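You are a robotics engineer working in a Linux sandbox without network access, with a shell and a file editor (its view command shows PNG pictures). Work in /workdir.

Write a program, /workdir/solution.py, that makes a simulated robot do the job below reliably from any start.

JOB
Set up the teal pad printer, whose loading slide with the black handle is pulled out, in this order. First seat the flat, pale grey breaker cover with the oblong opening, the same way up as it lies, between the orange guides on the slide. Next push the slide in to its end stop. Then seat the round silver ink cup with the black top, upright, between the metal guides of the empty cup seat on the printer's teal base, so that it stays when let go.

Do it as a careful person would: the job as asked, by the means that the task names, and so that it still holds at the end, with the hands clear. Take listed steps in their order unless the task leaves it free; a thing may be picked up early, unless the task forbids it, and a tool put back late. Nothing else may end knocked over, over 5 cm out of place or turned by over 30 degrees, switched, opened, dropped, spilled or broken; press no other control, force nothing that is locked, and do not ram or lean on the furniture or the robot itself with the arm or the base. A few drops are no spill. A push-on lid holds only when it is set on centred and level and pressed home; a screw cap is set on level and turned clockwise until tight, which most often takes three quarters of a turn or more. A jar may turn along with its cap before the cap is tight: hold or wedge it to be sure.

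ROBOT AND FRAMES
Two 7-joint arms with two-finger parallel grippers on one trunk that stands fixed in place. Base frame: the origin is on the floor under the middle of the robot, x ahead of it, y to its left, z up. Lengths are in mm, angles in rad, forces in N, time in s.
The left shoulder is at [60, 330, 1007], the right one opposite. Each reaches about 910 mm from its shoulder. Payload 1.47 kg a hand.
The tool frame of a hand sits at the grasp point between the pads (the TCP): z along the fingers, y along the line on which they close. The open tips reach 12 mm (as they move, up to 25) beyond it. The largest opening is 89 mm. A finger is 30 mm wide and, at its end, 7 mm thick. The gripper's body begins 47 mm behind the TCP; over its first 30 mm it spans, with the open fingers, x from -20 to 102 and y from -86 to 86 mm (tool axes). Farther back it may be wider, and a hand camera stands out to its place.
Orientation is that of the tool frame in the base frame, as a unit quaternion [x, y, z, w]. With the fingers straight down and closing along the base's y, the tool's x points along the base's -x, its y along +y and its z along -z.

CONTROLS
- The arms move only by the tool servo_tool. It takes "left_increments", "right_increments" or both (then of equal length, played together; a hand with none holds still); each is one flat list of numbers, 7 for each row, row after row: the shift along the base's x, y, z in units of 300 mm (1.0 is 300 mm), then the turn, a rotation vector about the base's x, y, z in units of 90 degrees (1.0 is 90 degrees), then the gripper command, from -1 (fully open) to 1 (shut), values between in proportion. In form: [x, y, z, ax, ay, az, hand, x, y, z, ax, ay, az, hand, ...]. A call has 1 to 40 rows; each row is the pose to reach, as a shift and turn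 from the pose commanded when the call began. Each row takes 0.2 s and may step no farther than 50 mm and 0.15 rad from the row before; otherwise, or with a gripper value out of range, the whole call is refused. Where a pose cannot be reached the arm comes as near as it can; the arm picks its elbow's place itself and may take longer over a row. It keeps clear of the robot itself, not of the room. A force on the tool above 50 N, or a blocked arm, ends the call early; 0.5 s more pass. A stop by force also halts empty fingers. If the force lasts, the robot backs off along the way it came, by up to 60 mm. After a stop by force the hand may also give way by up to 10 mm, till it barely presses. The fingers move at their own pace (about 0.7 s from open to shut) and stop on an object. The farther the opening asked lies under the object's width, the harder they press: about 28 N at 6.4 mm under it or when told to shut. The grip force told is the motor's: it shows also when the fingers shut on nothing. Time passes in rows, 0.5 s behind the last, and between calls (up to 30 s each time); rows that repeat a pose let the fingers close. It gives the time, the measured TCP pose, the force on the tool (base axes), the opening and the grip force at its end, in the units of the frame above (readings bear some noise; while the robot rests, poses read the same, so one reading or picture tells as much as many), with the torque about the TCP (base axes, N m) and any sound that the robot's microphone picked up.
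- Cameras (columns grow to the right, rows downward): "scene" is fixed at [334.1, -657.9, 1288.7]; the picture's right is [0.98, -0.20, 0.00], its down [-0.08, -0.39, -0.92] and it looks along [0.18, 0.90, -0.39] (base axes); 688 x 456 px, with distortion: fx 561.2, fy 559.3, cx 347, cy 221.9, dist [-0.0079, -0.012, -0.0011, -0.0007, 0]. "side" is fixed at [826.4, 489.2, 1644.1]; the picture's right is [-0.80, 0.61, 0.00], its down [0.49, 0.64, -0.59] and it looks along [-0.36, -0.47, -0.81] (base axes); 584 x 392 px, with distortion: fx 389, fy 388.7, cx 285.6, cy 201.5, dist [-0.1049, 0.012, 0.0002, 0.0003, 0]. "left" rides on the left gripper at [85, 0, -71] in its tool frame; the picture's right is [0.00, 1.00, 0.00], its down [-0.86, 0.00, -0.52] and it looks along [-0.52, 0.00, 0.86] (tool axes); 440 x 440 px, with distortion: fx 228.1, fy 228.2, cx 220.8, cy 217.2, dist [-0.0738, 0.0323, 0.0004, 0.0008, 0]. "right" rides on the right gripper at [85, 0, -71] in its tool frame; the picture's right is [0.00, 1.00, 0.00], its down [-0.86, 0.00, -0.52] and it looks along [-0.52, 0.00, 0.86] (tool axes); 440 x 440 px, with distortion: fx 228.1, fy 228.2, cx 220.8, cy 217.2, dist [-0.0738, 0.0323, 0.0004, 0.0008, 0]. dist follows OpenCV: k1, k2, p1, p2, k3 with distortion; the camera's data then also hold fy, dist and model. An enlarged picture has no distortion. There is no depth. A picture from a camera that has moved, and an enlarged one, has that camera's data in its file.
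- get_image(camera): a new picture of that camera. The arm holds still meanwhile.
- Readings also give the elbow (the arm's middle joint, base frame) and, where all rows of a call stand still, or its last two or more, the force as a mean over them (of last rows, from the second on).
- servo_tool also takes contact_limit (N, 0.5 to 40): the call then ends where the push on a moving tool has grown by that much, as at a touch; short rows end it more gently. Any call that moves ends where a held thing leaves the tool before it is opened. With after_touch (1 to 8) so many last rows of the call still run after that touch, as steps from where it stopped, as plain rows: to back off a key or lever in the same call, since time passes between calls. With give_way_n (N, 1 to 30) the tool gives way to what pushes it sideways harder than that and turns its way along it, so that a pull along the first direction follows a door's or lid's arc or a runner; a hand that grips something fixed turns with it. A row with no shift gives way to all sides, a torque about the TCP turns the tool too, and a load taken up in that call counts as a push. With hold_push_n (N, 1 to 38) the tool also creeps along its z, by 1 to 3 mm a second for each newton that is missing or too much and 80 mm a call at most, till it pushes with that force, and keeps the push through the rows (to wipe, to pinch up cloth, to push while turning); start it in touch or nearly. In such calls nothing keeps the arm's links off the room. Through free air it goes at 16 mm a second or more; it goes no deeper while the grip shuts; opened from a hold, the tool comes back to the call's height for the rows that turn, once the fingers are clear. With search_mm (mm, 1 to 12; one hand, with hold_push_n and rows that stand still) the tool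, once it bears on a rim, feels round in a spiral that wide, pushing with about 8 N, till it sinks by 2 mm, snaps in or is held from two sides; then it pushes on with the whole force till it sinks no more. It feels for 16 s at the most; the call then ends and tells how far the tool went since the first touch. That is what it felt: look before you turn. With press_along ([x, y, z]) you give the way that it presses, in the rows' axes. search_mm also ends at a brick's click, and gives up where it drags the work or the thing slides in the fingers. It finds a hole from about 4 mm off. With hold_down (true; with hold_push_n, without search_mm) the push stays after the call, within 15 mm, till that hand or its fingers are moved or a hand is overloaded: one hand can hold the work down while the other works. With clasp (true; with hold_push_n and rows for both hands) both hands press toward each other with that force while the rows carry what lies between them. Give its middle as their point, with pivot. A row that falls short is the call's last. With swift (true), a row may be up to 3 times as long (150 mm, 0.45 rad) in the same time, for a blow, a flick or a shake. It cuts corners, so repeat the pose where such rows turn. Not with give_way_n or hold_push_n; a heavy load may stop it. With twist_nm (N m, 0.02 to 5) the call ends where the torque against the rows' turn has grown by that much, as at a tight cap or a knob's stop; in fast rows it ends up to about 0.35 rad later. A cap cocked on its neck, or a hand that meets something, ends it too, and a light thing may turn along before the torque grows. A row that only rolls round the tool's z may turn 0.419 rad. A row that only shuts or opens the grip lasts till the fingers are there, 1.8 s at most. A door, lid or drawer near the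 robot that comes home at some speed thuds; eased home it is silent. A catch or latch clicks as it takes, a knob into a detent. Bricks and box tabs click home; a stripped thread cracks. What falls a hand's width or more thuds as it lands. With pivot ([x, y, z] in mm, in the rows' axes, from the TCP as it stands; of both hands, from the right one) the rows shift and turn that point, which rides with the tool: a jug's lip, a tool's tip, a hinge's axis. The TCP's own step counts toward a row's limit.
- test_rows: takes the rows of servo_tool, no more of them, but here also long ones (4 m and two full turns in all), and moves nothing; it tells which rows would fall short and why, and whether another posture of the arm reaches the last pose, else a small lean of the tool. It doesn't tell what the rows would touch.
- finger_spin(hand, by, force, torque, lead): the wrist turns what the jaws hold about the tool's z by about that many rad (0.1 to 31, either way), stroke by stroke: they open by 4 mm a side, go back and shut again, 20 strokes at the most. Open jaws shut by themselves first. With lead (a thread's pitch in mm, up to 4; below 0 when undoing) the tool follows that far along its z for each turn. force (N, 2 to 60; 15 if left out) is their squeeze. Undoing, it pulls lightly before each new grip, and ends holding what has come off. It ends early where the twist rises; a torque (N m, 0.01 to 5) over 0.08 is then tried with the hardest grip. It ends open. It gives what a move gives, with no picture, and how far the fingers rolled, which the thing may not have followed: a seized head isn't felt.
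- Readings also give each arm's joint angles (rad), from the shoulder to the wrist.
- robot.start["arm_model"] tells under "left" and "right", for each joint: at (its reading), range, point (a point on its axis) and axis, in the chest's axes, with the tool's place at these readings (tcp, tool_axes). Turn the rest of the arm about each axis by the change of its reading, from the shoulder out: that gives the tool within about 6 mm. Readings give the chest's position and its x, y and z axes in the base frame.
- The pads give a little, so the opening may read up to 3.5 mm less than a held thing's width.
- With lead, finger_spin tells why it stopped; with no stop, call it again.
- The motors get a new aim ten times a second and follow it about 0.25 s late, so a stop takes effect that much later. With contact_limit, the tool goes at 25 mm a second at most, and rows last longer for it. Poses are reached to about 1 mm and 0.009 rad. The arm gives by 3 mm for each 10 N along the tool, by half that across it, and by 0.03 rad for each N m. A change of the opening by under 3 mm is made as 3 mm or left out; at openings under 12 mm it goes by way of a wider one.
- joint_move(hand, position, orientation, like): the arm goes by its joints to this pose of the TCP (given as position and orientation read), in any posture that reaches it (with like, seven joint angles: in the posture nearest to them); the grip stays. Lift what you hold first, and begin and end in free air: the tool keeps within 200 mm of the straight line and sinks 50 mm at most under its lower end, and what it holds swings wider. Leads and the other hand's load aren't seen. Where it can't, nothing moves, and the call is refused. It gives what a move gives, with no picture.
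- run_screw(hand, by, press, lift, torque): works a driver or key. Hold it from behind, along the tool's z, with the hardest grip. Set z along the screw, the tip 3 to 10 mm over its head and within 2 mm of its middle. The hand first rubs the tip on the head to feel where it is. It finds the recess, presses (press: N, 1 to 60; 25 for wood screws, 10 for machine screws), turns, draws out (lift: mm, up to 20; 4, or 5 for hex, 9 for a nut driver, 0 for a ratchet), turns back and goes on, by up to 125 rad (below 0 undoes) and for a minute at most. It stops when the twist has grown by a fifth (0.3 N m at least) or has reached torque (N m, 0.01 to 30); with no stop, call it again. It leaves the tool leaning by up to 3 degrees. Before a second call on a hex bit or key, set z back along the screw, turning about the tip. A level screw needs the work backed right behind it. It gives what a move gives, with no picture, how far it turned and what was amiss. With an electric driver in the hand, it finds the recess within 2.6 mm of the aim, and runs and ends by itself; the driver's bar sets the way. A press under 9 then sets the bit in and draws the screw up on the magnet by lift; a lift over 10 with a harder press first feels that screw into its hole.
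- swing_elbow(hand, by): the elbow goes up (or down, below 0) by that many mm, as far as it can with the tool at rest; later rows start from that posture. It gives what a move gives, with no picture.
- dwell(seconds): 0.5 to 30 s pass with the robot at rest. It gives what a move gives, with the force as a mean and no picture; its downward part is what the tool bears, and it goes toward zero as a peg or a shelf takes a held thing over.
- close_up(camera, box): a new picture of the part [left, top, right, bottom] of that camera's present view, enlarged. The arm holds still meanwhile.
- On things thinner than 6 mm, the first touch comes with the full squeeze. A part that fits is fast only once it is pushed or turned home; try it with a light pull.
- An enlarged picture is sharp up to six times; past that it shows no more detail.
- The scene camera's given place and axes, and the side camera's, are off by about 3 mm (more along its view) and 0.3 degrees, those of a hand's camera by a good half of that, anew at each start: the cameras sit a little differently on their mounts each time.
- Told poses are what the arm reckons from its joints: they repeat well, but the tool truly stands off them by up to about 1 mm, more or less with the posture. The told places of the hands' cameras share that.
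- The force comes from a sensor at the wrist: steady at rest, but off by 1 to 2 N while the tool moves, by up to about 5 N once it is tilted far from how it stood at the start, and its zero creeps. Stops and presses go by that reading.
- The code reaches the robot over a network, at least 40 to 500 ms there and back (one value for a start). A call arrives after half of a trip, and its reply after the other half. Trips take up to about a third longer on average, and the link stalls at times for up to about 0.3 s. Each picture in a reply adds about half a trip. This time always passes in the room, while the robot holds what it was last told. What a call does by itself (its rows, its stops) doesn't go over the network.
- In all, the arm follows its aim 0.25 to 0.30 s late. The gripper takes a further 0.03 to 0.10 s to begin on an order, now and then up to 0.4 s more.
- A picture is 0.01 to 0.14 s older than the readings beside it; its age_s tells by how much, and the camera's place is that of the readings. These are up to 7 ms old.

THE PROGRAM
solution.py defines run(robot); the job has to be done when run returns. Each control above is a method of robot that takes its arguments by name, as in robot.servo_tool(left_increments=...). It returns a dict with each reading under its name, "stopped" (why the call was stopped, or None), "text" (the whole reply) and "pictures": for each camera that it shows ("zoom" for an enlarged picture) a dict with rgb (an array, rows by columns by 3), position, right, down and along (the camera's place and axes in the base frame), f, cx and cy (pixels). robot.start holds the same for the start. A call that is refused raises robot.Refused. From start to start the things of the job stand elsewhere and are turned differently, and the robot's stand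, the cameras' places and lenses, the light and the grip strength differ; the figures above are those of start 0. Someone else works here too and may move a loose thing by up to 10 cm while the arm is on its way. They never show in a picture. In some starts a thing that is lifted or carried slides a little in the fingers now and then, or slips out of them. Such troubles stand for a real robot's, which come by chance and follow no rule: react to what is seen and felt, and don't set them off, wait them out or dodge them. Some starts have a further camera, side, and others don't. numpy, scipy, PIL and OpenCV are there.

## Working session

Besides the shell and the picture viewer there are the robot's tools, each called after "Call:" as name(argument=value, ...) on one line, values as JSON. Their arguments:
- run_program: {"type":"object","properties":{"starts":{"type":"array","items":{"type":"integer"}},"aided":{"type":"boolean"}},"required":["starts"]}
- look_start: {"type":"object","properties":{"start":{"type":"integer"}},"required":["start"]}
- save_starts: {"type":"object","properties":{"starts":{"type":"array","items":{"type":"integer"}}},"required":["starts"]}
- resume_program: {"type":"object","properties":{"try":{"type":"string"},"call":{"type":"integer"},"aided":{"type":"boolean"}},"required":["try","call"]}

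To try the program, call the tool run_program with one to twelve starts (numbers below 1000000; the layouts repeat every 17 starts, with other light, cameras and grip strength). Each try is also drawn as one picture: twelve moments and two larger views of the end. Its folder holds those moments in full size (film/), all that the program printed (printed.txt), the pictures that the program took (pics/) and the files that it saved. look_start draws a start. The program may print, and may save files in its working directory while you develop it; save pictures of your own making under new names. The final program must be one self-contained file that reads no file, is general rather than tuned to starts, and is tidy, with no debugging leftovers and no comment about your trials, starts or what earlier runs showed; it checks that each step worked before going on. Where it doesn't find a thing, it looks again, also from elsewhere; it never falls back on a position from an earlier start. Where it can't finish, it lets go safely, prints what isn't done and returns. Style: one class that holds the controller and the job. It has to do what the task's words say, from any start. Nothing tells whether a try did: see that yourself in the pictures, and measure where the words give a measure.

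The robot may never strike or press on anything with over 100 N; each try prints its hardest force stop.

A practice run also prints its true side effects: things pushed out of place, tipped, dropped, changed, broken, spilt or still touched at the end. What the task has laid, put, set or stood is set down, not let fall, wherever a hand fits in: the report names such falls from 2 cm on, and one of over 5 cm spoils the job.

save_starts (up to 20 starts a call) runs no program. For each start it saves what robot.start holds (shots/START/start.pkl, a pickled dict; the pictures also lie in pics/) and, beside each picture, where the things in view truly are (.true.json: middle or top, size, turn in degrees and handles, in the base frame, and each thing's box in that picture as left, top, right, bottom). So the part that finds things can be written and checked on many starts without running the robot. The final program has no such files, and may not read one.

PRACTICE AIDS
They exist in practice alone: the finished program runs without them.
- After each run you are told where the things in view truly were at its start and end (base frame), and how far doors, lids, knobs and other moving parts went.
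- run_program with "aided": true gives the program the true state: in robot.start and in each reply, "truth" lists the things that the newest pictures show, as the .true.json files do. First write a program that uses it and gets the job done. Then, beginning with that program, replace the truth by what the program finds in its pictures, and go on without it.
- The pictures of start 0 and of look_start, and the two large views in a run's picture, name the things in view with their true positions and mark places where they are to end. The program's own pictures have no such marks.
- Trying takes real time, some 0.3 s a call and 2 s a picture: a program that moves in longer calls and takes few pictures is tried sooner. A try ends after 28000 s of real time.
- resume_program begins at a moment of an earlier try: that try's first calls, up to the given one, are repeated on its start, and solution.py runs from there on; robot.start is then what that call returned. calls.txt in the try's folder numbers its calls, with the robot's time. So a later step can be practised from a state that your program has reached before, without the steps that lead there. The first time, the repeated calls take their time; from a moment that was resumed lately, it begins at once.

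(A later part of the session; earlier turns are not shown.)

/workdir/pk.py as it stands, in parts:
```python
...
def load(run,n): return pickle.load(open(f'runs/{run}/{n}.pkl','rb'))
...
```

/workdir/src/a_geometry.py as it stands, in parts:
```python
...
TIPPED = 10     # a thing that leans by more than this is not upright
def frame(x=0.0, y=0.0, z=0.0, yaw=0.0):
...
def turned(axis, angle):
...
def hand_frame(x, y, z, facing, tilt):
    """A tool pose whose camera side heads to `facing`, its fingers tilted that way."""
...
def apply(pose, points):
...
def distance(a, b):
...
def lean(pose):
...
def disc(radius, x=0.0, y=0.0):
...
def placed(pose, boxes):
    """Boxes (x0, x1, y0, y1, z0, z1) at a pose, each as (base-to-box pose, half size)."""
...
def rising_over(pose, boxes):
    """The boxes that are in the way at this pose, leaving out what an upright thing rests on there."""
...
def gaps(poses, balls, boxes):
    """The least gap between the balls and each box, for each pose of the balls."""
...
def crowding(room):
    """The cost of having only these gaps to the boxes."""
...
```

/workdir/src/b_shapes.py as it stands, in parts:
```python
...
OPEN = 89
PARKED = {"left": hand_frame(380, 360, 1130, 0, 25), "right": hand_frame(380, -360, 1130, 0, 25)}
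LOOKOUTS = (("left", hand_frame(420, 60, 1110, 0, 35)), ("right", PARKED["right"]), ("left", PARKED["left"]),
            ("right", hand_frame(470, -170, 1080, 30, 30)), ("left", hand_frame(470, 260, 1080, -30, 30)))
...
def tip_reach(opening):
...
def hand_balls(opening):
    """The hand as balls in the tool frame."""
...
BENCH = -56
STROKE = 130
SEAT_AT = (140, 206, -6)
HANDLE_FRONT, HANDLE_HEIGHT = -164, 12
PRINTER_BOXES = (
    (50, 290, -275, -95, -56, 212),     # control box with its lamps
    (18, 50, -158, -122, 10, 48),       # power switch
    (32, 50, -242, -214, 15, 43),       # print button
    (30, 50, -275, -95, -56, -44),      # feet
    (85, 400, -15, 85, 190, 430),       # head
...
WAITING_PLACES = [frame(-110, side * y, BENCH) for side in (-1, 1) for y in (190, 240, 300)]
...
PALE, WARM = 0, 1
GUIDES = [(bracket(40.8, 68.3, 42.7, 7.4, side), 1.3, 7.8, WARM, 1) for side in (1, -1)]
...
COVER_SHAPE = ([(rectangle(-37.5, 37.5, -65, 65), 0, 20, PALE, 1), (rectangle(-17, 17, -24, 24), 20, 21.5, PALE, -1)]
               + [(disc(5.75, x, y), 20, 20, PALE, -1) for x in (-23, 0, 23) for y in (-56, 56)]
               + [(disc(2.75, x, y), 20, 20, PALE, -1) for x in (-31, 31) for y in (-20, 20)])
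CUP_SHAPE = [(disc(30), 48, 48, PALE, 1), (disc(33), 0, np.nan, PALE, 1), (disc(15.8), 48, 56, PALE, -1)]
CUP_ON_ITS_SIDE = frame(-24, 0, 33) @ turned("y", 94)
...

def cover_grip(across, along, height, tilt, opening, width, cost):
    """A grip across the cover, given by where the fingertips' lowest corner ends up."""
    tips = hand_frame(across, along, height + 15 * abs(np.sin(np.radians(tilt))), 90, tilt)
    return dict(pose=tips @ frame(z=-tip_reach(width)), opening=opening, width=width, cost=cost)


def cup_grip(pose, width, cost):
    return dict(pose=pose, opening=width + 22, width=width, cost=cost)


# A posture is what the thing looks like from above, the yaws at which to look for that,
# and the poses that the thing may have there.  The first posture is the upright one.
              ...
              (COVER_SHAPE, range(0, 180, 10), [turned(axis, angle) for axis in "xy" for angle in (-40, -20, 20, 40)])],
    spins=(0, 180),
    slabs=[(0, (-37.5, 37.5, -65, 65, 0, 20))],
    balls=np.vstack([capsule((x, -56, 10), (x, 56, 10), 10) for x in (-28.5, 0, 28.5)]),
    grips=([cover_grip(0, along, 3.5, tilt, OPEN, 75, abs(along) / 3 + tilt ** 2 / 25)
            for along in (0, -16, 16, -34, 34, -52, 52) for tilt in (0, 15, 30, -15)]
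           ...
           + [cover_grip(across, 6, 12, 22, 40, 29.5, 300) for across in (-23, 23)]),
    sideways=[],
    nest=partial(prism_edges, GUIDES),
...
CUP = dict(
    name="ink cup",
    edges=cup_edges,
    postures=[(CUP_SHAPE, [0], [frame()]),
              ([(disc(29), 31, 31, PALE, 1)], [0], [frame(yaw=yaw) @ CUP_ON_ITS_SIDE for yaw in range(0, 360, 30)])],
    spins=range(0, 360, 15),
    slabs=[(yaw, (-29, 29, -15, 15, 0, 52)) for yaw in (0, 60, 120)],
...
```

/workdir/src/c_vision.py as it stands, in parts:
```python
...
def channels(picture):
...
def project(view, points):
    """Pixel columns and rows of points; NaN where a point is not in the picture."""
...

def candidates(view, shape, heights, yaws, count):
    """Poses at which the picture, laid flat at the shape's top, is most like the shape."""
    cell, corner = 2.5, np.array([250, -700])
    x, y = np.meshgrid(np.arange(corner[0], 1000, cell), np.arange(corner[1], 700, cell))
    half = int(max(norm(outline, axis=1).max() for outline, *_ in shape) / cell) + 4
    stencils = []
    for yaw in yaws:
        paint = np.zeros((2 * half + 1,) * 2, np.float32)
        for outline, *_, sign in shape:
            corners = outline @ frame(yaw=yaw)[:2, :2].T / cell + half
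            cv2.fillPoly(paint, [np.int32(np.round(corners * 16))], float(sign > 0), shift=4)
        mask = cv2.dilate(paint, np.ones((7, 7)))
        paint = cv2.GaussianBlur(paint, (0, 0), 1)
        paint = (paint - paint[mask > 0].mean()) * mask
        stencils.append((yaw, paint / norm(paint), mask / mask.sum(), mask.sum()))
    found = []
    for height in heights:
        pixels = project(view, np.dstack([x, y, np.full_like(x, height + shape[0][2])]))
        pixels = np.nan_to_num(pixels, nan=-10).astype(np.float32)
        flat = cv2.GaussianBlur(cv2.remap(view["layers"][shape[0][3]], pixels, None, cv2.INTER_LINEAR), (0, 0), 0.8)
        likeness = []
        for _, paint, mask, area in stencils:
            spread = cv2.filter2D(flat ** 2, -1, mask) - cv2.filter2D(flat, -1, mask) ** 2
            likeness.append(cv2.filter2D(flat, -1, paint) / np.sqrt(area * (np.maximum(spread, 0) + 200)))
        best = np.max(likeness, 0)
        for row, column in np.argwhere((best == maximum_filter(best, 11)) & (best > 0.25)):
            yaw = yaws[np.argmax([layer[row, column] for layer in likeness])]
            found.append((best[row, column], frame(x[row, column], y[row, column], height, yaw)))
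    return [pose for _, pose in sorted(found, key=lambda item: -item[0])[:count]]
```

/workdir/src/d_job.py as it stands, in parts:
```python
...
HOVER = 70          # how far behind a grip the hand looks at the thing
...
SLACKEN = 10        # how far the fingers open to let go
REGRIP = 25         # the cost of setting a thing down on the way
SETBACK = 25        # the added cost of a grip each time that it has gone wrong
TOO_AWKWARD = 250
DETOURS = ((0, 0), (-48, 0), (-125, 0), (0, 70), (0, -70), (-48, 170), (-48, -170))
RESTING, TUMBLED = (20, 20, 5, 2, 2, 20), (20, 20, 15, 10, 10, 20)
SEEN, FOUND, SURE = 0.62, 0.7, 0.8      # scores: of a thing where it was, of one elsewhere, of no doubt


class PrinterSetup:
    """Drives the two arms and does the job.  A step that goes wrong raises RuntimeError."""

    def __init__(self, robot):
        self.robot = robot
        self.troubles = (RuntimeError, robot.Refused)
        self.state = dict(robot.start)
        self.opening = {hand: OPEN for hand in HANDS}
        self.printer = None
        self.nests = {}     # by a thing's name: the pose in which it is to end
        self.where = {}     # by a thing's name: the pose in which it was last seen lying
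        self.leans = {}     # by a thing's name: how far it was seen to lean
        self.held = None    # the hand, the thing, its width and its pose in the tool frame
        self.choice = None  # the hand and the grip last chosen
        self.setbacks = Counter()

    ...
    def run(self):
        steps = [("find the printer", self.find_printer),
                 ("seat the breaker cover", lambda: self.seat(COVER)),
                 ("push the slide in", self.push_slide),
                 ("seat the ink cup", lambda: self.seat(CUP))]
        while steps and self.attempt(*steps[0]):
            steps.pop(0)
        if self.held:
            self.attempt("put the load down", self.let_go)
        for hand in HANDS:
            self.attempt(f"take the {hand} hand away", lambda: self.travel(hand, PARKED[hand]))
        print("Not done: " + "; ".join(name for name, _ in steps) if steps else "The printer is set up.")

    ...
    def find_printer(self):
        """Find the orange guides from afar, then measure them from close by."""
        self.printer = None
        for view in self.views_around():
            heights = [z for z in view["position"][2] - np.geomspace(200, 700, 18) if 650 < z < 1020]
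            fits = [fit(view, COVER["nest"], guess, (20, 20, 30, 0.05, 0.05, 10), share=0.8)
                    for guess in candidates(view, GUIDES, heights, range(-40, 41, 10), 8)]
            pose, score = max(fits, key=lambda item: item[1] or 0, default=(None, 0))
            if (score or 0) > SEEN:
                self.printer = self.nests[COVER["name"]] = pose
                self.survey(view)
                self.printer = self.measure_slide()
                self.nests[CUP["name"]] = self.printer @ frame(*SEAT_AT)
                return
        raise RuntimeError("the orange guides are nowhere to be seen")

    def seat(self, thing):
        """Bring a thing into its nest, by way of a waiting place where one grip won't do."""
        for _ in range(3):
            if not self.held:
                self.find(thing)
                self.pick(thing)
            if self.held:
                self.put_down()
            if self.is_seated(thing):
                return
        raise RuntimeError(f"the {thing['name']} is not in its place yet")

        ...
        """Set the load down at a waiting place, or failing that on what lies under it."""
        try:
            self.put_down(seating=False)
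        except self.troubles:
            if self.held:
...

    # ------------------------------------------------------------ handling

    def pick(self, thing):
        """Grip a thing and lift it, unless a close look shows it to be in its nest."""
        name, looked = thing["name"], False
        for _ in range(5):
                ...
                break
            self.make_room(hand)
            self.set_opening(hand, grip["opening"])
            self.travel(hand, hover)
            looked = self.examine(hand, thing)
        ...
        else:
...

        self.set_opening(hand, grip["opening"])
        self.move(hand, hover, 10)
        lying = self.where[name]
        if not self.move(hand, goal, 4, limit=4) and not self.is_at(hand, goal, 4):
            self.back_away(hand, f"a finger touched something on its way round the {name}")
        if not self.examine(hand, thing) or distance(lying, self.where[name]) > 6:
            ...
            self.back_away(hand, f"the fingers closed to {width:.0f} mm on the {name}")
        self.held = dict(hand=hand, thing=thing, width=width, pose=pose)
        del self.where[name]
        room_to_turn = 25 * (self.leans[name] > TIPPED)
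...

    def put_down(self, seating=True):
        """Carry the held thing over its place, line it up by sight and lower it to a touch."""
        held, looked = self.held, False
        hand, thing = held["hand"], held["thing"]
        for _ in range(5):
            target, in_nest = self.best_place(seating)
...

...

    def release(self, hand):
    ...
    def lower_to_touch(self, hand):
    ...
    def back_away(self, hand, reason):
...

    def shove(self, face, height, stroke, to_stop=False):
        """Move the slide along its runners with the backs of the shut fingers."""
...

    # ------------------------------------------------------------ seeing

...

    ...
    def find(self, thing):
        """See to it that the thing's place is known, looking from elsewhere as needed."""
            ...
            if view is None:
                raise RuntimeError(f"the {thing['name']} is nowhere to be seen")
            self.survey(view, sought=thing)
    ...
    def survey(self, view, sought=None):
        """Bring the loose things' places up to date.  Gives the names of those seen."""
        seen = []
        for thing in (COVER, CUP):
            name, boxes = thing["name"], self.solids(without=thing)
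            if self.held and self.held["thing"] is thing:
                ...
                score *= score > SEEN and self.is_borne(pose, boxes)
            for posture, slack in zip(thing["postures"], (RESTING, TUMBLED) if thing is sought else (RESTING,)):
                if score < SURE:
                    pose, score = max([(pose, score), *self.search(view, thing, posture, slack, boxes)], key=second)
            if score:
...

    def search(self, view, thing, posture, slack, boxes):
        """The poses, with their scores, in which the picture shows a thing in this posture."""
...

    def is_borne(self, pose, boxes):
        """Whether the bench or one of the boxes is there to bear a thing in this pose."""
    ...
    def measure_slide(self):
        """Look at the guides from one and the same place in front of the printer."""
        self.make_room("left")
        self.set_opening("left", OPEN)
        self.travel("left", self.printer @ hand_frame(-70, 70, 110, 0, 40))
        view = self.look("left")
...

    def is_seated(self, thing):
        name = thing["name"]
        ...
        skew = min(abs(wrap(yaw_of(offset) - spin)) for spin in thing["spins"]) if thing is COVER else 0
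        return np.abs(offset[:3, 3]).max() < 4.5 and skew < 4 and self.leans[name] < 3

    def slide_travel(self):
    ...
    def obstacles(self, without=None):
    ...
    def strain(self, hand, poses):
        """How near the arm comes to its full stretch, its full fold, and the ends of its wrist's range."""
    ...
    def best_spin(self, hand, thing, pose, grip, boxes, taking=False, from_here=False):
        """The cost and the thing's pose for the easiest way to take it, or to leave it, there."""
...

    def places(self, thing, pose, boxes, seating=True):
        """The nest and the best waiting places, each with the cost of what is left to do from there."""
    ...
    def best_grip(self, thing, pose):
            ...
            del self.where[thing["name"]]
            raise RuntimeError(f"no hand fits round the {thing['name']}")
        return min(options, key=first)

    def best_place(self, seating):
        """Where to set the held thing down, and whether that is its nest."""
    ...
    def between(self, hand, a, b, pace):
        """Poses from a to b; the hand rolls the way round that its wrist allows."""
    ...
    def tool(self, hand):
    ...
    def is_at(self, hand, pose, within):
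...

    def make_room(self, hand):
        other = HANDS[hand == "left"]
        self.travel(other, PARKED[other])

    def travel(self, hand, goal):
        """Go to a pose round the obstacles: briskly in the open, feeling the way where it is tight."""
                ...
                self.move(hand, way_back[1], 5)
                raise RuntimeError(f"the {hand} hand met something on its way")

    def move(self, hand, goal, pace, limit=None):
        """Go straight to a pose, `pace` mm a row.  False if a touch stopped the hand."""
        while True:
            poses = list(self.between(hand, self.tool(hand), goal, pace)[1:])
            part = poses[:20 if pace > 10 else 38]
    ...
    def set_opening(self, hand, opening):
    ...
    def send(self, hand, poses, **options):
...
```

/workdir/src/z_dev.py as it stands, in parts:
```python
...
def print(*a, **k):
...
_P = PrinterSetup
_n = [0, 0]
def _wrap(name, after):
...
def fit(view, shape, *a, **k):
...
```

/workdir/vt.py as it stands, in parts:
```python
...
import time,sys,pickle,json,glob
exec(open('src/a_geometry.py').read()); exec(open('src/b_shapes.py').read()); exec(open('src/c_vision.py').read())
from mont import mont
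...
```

```bash
cd /workdir && python3 - <<'E'
def edit(p):
    global s,path
    path=p; s=open(p).read()
def rep(a,b):
    global s
    assert s.count(a)==1,(s.count(a),a)
    s=s.replace(a,b); open(path,'w').write(s)
def span(a,b): return s[s.index(a):s.index(b)]

edit('src/b_shapes.py')
rep('''LOOKOUTS =''','''PARKED_JOINTS = [0, -0.9, 0, 2.4, 0, 1.2, 0]
LOOKOUTS =''')
rep(span('def cover_grip(','def cup_grip('),'''def cover_grip(along, tilt):
    """A grip across the cover, with the fingertips' lowest corner just over its underside."""
    tips = hand_frame(0, along, 3.5 + 15 * abs(np.sin(np.radians(tilt))), 90, tilt)
    return dict(pose=tips @ frame(z=-tip_reach(75)), opening=OPEN, width=75, cost=abs(along) / 3 + tilt ** 2 / 25)


def cover_press(across, along, facing, tilt):
    """The shut fingertips set on the cover's top, to draw it along."""
    tips = hand_frame(across, along, 20 + 15 * np.sin(np.radians(tilt)), facing, tilt)
    return dict(pose=tips @ frame(z=-tip_reach(0)), opening=0, width=0, cost=300 + tilt)


''')
rep(span('# A posture is what','    spins=(0, 180)'),'''def posture(shape, yaws, planes, size, poses, slack):
    """How to search for a thing: what it looks like, at which yaws, on which planes of what half size.

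    Wherever that shows, the thing's edges are fitted from each of `poses`, with this slack.
    """
    return dict(shape=shape, yaws=yaws, planes=planes, size=size, poses=poses, slack=slack)


RESTING, TUMBLED = (20, 20, 5, 2, 2, 20), (20, 20, 15, 10, 10, 20)
LEVELS = [frame(z=z) for z in (BENCH, -20, 2)]
SLOPES = [frame(-50, 83 * side) @ turned("x", -angle * side) for side in (-1, 1) for angle in range(15, 80, 10)]

# A thing's first posture is the upright one; the other is how it may lie after a fall.
COVER = dict(
    name="breaker cover",
    edges=partial(prism_edges, COVER_SHAPE),
    postures=[posture(COVER_SHAPE, range(0, 180, 10), LEVELS, (350, 700), [frame()], RESTING),
              posture(COVER_SHAPE, range(0, 180, 10), SLOPES, (180, 160), [frame()], TUMBLED)],
''')
rep(span('    grips=([cover_grip(0, along','    sideways=[],'),'''    grips=([cover_grip(along, tilt) for along in (0, -16, 16, -34, 34, -52, 52) for tilt in (0, 15, 30, -15)]
           + [cover_grip(along, 55) for along in (-34, -52)]
           + [cover_press(across, along, facing, tilt)
              for across, along in ((0, -38), (0, -57), (-27, 0), (-27, -38), (27, -38), (-27, -57), (27, -57))
              for facing, tilt in ((0, 0), (90, 0), (0, 35), (90, 35), (180, 35))]),
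''')
rep(span('    postures=[(CUP_SHAPE','    spins=range(0, 360, 15)'),'''    postures=[posture(CUP_SHAPE, [0], LEVELS, (350, 700), [frame()], RESTING),
              posture([(disc(29), 31, 31, PALE, 1)], [0], LEVELS[::2], (350, 700),
                      [frame(yaw=yaw) @ CUP_ON_ITS_SIDE for yaw in range(0, 360, 30)], TUMBLED)],
''')
rep("STROKE = 130\n","STROKE = 130\nASIDE = 105     # so far the slide is pushed in to bare the bench under it\n")
rep("HANDLE_FRONT, HANDLE_HEIGHT = -164, 12\n","PUSH_AT, PULL_AT = (-177, 0, 27), (-95, 0, 31)     # the grasp point, with the shut fingers against the slide\n")

edit('src/c_vision.py')
rep('''def candidates(view, shape, heights, yaws, count):
    """Poses at which the picture, laid flat at the shape's top, is most like the shape."""
    cell, corner = 2.5, np.array([250, -700])
    x, y = np.meshgrid(np.arange(corner[0], 1000, cell), np.arange(corner[1], 700, cell))
''','''def candidates(view, shape, yaws, planes, size, count=8):
    """Poses on these planes at which the picture, laid flat at the shape's top, is most like the shape."""
    cell = 2.5
    x, y = np.meshgrid(*(np.arange(-extent, extent, cell) for extent in size))
''')
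rep('''    for height in heights:
        pixels = project(view, np.dstack([x, y, np.full_like(x, height + shape[0][2])]))''','''    for plane in planes:
        pixels = project(view, apply(plane, np.dstack([x, y, np.full_like(x, shape[0][2])])))''')
rep("frame(x[row, column], y[row, column], height, yaw)","plane @ frame(x[row, column], y[row, column], 0, yaw)")

edit('src/d_job.py')
rep("RESTING, TUMBLED = (20, 20, 5, 2, 2, 20), (20, 20, 15, 10, 10, 20)\n","")
rep("SETBACK = 25        # the added cost of a grip each time that it has gone wrong\n","SETBACK = 10        # the added cost of a grip that has gone wrong once\n")
rep('''class PrinterSetup:''','''class PrinterSetup:''')
rep("self.troubles = (RuntimeError, robot.Refused)","self.troubles = (RuntimeError, LookupError, ValueError, robot.Refused)")
rep('''    """Drives the two arms and does the job.  A step that goes wrong raises RuntimeError."""''','''    """Drives the two arms and does the job.

    A step that goes wrong raises RuntimeError, or LookupError where a thing can't be got at.
    """''')
rep('''        self.printer = None
        self.nests = {} ''','''        self.printer = None
        self.loose = [COVER, CUP]
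        self.nests = {} ''')
rep('''("seat the breaker cover", lambda: self.seat(COVER)),''','''("seat the breaker cover", self.seat_cover),''')
rep('''            heights = [z for z in view["position"][2] - np.geomspace(200, 700, 18) if 650 < z < 1020]
''','''            planes = [frame(625, 0, z) for z in view["position"][2] - np.geomspace(200, 700, 18) if 650 < z < 1020]
''')
rep("candidates(view, GUIDES, heights, range(-40, 41, 10), 8)","candidates(view, GUIDES, range(-40, 41, 10), planes, (375, 700))")
rep(span('    def seat(self, thing):','    # ------------------------------------------------------------ handling'),'''    def seat_cover(self):
        """Seat the cover.  Where it can't be got at, it may lie under the slide, which then makes way."""
        try:
            self.seat(COVER)
        except LookupError:
            if not self.held:
                self.shove(ASIDE if self.is_ready(COVER) else 0)
            raise

    def seat(self, thing):
        """Bring a thing into its nest, by way of a waiting place where one grip won't do."""
        if self.held and self.held["tries"] > 1:
            self.let_go()
        for _ in range(4):
            if not self.held:
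                self.find(thing)
                if not self.is_ready(thing) and abs((inv(self.printer) @ self.where[thing["name"]])[1, 3]) > 150:
                    self.shove(0)
                    continue
                self.pick(thing)
            if self.held:
                self.put_down(self.is_ready(thing))
            if self.is_ready(thing) and self.is_seated(thing):
                return
        raise RuntimeError(f"the {thing['name']} is not in its place yet")

    def push_slide(self):
        """Push the slide by its handle till it stops; see that it went all the way, with the cover."""
        if not self.is_seated(COVER):
            self.shove(0)
            self.seat_cover()
        self.shove(STROKE)
        if self.slide_travel() < STROKE - 4:
            raise RuntimeError(f"the slide is still {STROKE - self.slide_travel():.0f} mm out")
        if not self.is_seated(COVER, within=7):
            raise RuntimeError("the cover is no longer between the guides")
        self.loose = [CUP]

    def let_go(self):
        """Set the load down at a waiting place, or failing that on what lies under it."""
        try:
            if self.held:
                self.put_down(seating=False)
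        except self.troubles:
            if self.held:
                self.lower_to_touch(self.held["hand"])
                self.release(self.held["hand"])

''')
rep('''        """Grip a thing and lift it, unless a close look shows it to be in its nest."""''','''        """Grip a thing and lift it, or draw it clear, unless a close look shows it to be in its nest."""''')
rep('''            self.make_room(hand)
            self.set_opening(hand, grip["opening"])
''','''            self.get_ready(hand, grip["opening"])
''')
rep('''        self.move(hand, hover, 10)
        lying =''','''        self.move(hand, hover, 10)
        if not grip["width"]:
            return self.drag(hand, thing, goal)
        lying =''')
rep("pose=pose)\n        del self.where[name]","pose=pose, tries=0)\n        del self.where[name]")
rep('''    def put_down(self, seating=True):
        """Carry the held thing over its place, line it up by sight and lower it to a touch."""
        held, looked = self.held, False
        hand, thing = held["hand"], held["thing"]
''','''    def drag(self, hand, thing, touch):
        """Press the shut fingertips on a thing and draw it over the bench to a waiting place."""
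        lying, boxes = self.where[thing["name"]], self.obstacles(without=thing)

        def cost(shift):
            steps = np.array([frame(*shift * part) for part in np.linspace(0, 1, 12)])
            return (norm(shift) / 20 + crowding(gaps(steps @ touch, hand_balls(0), boxes).min(0))
                    + crowding(gaps(steps @ lying, thing["balls"], rising_over(lying, boxes))).mean()
                    + self.strain(hand, steps @ touch).max())

        shift = min(((self.printer @ place - lying)[:3, 3] * (1, 1, 0) for place in WAITING_PLACES), key=cost)
        if self.move(hand, touch @ frame(z=8), 3, limit=4) or not self.is_at(hand, touch, 9):
            self.back_away(hand, f"the fingertips did not come down on the {thing['name']}")
        self.send(hand, [self.tool(hand)] * 6, hold_push_n=DRAG_PUSH)
        self.send(hand, self.between(hand, self.tool(hand), frame(*shift) @ self.tool(hand), 8)[1:39],
                  hold_push_n=DRAG_PUSH)
        self.move(hand, self.tool(hand) @ frame(z=-HOVER), 10)
        del self.where[thing["name"]]

    def put_down(self, seating):
        """Carry the held thing over its place, line it up by sight and lower it to a touch."""
        held, looked = self.held, False
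        hand, thing = held["hand"], held["thing"]
        held["tries"] += 1
''')
rep("REGRIP = 25 ","DRAG_PUSH = 8       # how hard the fingertips press on a thing that they draw along, in N\nREGRIP = 25 ")
rep(span('    def shove(','    # ------------------------------------------------------------ seeing'),'''    def shove(self, travel):
        """Move the slide with the backs of the shut fingers till it is this far in, and measure it."""
        slide, stroke = self.nests[COVER["name"]], travel - self.slide_travel()
        way = slide[:3, 0] * (1 if travel else -1)
        overrun = 0 if travel == ASIDE else 14

        def cost(option):
            ends = np.array([option[1], frame(*way * abs(stroke)) @ option[1]])
            return (self.strain(option[0], ends)
                    + crowding(gaps(ends, hand_balls(0), placed(self.printer, PRINTER_BOXES)))).sum()

        hand, touch = min(((hand, slide @ hand_frame(*(PUSH_AT if travel else PULL_AT), facing, 0))
                           for hand in HANDS for facing in (90, -90)), key=cost)
        self.get_ready(hand, 0)
        self.travel(hand, frame(z=35) @ frame(*-12 * way) @ touch)
        if not self.move(hand, frame(*-12 * way) @ touch, 5, limit=5):
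            self.back_away(hand, "the fingers touched something on their way to the slide")
        for limit in (8, 20, 32, 40):
            arrived = self.move(hand, frame(*way * (abs(stroke) + overrun)) @ touch, 3, limit=limit)
            moved = (self.tool(hand) - touch)[:3, 3] @ way
            if arrived or "click" in str(self.state["heard"]) or not travel and moved > abs(stroke) - 5:
                break
        moved = frame(*way * np.clip(moved, 0, abs(stroke)))
        if self.is_seated(COVER):
            self.where[COVER["name"]] = moved @ self.where[COVER["name"]]
        self.nests[COVER["name"]] = moved @ slide
        self.move(hand, frame(*-12 * way) @ self.tool(hand), 6)
        self.move(hand, frame(z=45) @ self.tool(hand), 15)
        self.measure_slide()

''')
rep('''            self.make_room(hand)
            self.set_opening(hand, OPEN)
            self.travel(hand, pose)''','''            self.get_ready(hand, OPEN)
            self.travel(hand, pose)''')
rep('''raise RuntimeError(f"the {thing['name']} is nowhere to be seen")''','''raise LookupError(f"the {thing['name']} is nowhere to be seen")''')
rep('''raise RuntimeError(f"no hand fits''','''raise LookupError(f"no hand fits''')
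rep('''        for thing in (COVER, CUP):
            name, boxes =''','''        for thing in self.loose:
            name, boxes =''')
rep('''            for posture, slack in zip(thing["postures"], (RESTING, TUMBLED) if thing is sought else (RESTING,)):
                if score < SURE:
                    pose, score = max([(pose, score), *self.search(view, thing, posture, slack, boxes)], key=second)''','''            for how in thing["postures"][:2 if thing is sought else 1]:
                if score < SURE:
                    pose, score = max([(pose, score), *self.search(view, thing, boxes, **how)], key=second)''')
rep(span('    def search(','    def is_borne('),'''    def search(self, view, thing, boxes, shape, yaws, planes, size, poses, slack):
        """The poses, with their scores, in which the picture shows a thing in this posture."""
        for spot, guess in product(candidates(view, shape, yaws, self.printer @ planes, size), poses):
            pose, score = fit(view, thing["edges"], spot @ guess, slack, boxes, share=0.45)
            if (score or 0) > FOUND and self.is_borne(pose, boxes):
                yield pose, score

''')
rep('''        self.make_room("left")
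        self.set_opening("left", OPEN)
''','''        self.get_ready("left", OPEN)
''')
rep('''    def is_seated(self, thing):''','''    def is_ready(self, thing):
        """Whether a thing's nest can take it: the cover's can only with the slide pulled out."""
        return thing is CUP or self.slide_travel() < 15

    def is_seated(self, thing, within=4.5):''')
rep("np.abs(offset[:3, 3]).max() < 4.5","np.abs(offset[:3, 3]).max() < within")
rep(span('    def places(','    def best_place('),'''    def effort(self, hand, grip):
        return grip["cost"] + SETBACK * self.setbacks[hand, id(grip)] ** 2

    def places(self, thing, pose, boxes, seating):
        """The nest and the best waiting places, each with the cost of what is left to do from there."""
        nest = self.nests[thing["name"]]
        last_legs = sorted(((self.best_spin(hand, thing, nest, grip, boxes)[0] + self.effort(hand, grip), hand, grip)
                            for hand in HANDS for grip in thing["grips"] if grip["width"]), key=first)[:6]

        def option(spot, stance):
            place = self.printer @ spot @ stance
            rest = min(cost + self.best_spin(hand, thing, place, grip, boxes, taking=True)[0]
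                       for cost, hand, grip in last_legs)
            around = gaps(place, thing["balls"], rising_over(self.printer @ spot, boxes))
            detour = distance(pose, place) + distance(place, nest) - distance(pose, nest)
            return REGRIP + min(rest, 300) + crowding(around) + detour / 25, place

        options = [(0, nest)] * seating
        for stances in ([frame()], thing["sideways"] * int(lean(pose) > 45)):
            options += sorted((option(*pair) for pair in product(WAITING_PLACES, stances)), key=first)[:3]
        return options

    def best_grip(self, thing, pose):
        """The cost, hand, grip and tool pose that bring a lying thing most easily to its nest."""
        boxes, options = self.obstacles(without=thing), []
        places = self.places(thing, pose, boxes, self.is_ready(thing))
        on_bench = lean(pose) < TIPPED and (inv(self.printer) @ pose)[2, 3] < BENCH + 12
        for hand, grip in product(HANDS, thing["grips"]):
            cost, spun = self.best_spin(hand, thing, pose, grip, boxes, taking=True, from_here=True)
            if cost < TOO_AWKWARD and (grip["width"] or on_bench):
                cost += min(rest + self.best_spin(hand, thing, place, grip, boxes)[0]
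                            for rest, place in places[0 if grip["width"] else -1:])
                options.append((cost + self.effort(hand, grip), hand, grip, spun @ grip["pose"]))
        if not options:
            del self.where[thing["name"]]
            raise LookupError(f"no hand fits round the {thing['name']}")
        return min(options, key=first)

''')
rep('''    def make_room(self, hand):
        other = HANDS[hand == "left"]
        self.travel(other, PARKED[other])
''','''    def get_ready(self, hand, opening):
        """Park the other hand, unwind this arm if its shoulder has wound itself up, and set its fingers."""
        other = HANDS[hand == "left"]
        self.travel(other, PARKED[other])
        if np.abs(self.state[f"{hand}_joint angles"][0:3:2]).max() > 1.8:
            self.travel(hand, PARKED[hand])
            self.state.update(self.robot.joint_move(hand=hand, position=self.state[f"{hand}_position"],
                                                    orientation=self.state[f"{hand}_orientation"], like=PARKED_JOINTS))
        self.set_opening(hand, opening)
''')
rep('''                raise RuntimeError(f"the {hand} hand met something on its way")
''','''                raise RuntimeError(f"the {hand} hand met something on its way")
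            # An elbow that hangs out behind and aside would wind the shoulder up as the arm reaches forward.
            _, lift, twist, *_ = self.state[f"{hand}_joint angles"]
            if lift < -0.25 and 0.8 < abs(twist) < 1.8:
                self.state.update(self.robot.swing_elbow(hand=hand, by=100))
''')

edit('src/z_dev.py')
s+='''_wrap('drag', lambda s, a, k, r, t: print('drag done'))
_init = _P.__init__
def _newinit(s, robot):
    class R:
        def __getattr__(_, n):
            f = getattr(robot, n)
            if n not in ('swing_elbow', 'joint_move'): return f
            def g(**k):
                r = f(**k); _n[0] += 1; h = k['hand']; print('  #%d' % _n[0], n, h, r[h + '_position'], np.round(r[h + '_joint angles'], 1).tolist(), r[h + '_elbow'], r['stopped']); return r
            return g
    _init(s, R())
_P.__init__ = _newinit
'''
open(path,'w').write(s)
E
./build.sh dev
cat > t2.py <<'E'
import os,sys; os.environ['DEVOUT']='1'
from plan_t import *
import pickle
def restore(run,n):
    v,printer,nests,where,held,st=pickle.load(open(f'runs/{run}/look{n:02d}.pkl','rb')); v['layers']=channels(v)
    r=R(); r.start=st; j=PrinterSetup(r); j.printer=printer; j.nests=nests; j.where=where; return j,v
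if __name__=='__main__':
  for n in (9,10,11,12,13,14,15,16):
    j,v=restore('011_start11',n); j.survey(v,sought=COVER)
    if COVER['name'] in j.where: j.best_grip(COVER,j.where[COVER['name']])
  for n in (5,7,8):
    j,v=restore('011_start9',n); j.survey(v,sought=COVER)
  for n in (5,7,8):
    j,v=restore('011_start8',n); j.survey(v,sought=COVER)
    if COVER['name'] in j.where: j.best_grip(COVER,j.where[COVER['name']])
E
python3 t2.py | sed 's/  */ /g' | cut -c1-230
```

```text
1133 solution.py
survey [] unknown: ['breaker cover'] C[21 | 32 26 24 10 10 7] K[-] 2.0s
survey [('ink cup', '( 484.5 270.2 820.0 | -0.0)', 0.5)] unknown: ['breaker cover'] C[24 | 26 25 25 21 20 20] K[95] 2.0s
survey [('ink cup', '( 483.7 271.1 818.3 | -0.0)', 0.7)] unknown: ['breaker cover'] C[65 | 60 34 29 26 25 25] K[97] 2.0s
survey [('breaker cover', '( 552.0 -104.4 881.1 | 3.4 lean 59.4 to -87)', 59.4)] unknown: [] C[20 | 93 92 92 92 59 41] K[-] 2.0sTraceback (most recent call last):
  File "/workdir/t2.py", line 10, in <module>
    if COVER['name'] in j.where: j.best_grip(COVER,j.where[COVER['name']])
                                 ~~~~~~~~~~~^^^^^^^^^^^^^^^^^^^^^^^^^^^^^^
  File "/workdir/solution.py", line 1095, in g
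    t = time.process_time(); r = f(self, *a, **k); after(self, a, k, r, time.process_time() - t); return r
                                 ~^^^^^^^^^^^^^^^
  File "/workdir/solution.py", line 932, in best_grip
    places = self.places(thing, pose, boxes, self.is_ready(thing))
  File "/workdir/solution.py", line 924, in places
    options = [(0, nest)] * seating
              ~~~~~~~~~~~~^~~~~~~~~
TypeError: can't multiply sequence by non-int of type 'numpy.bool'
```

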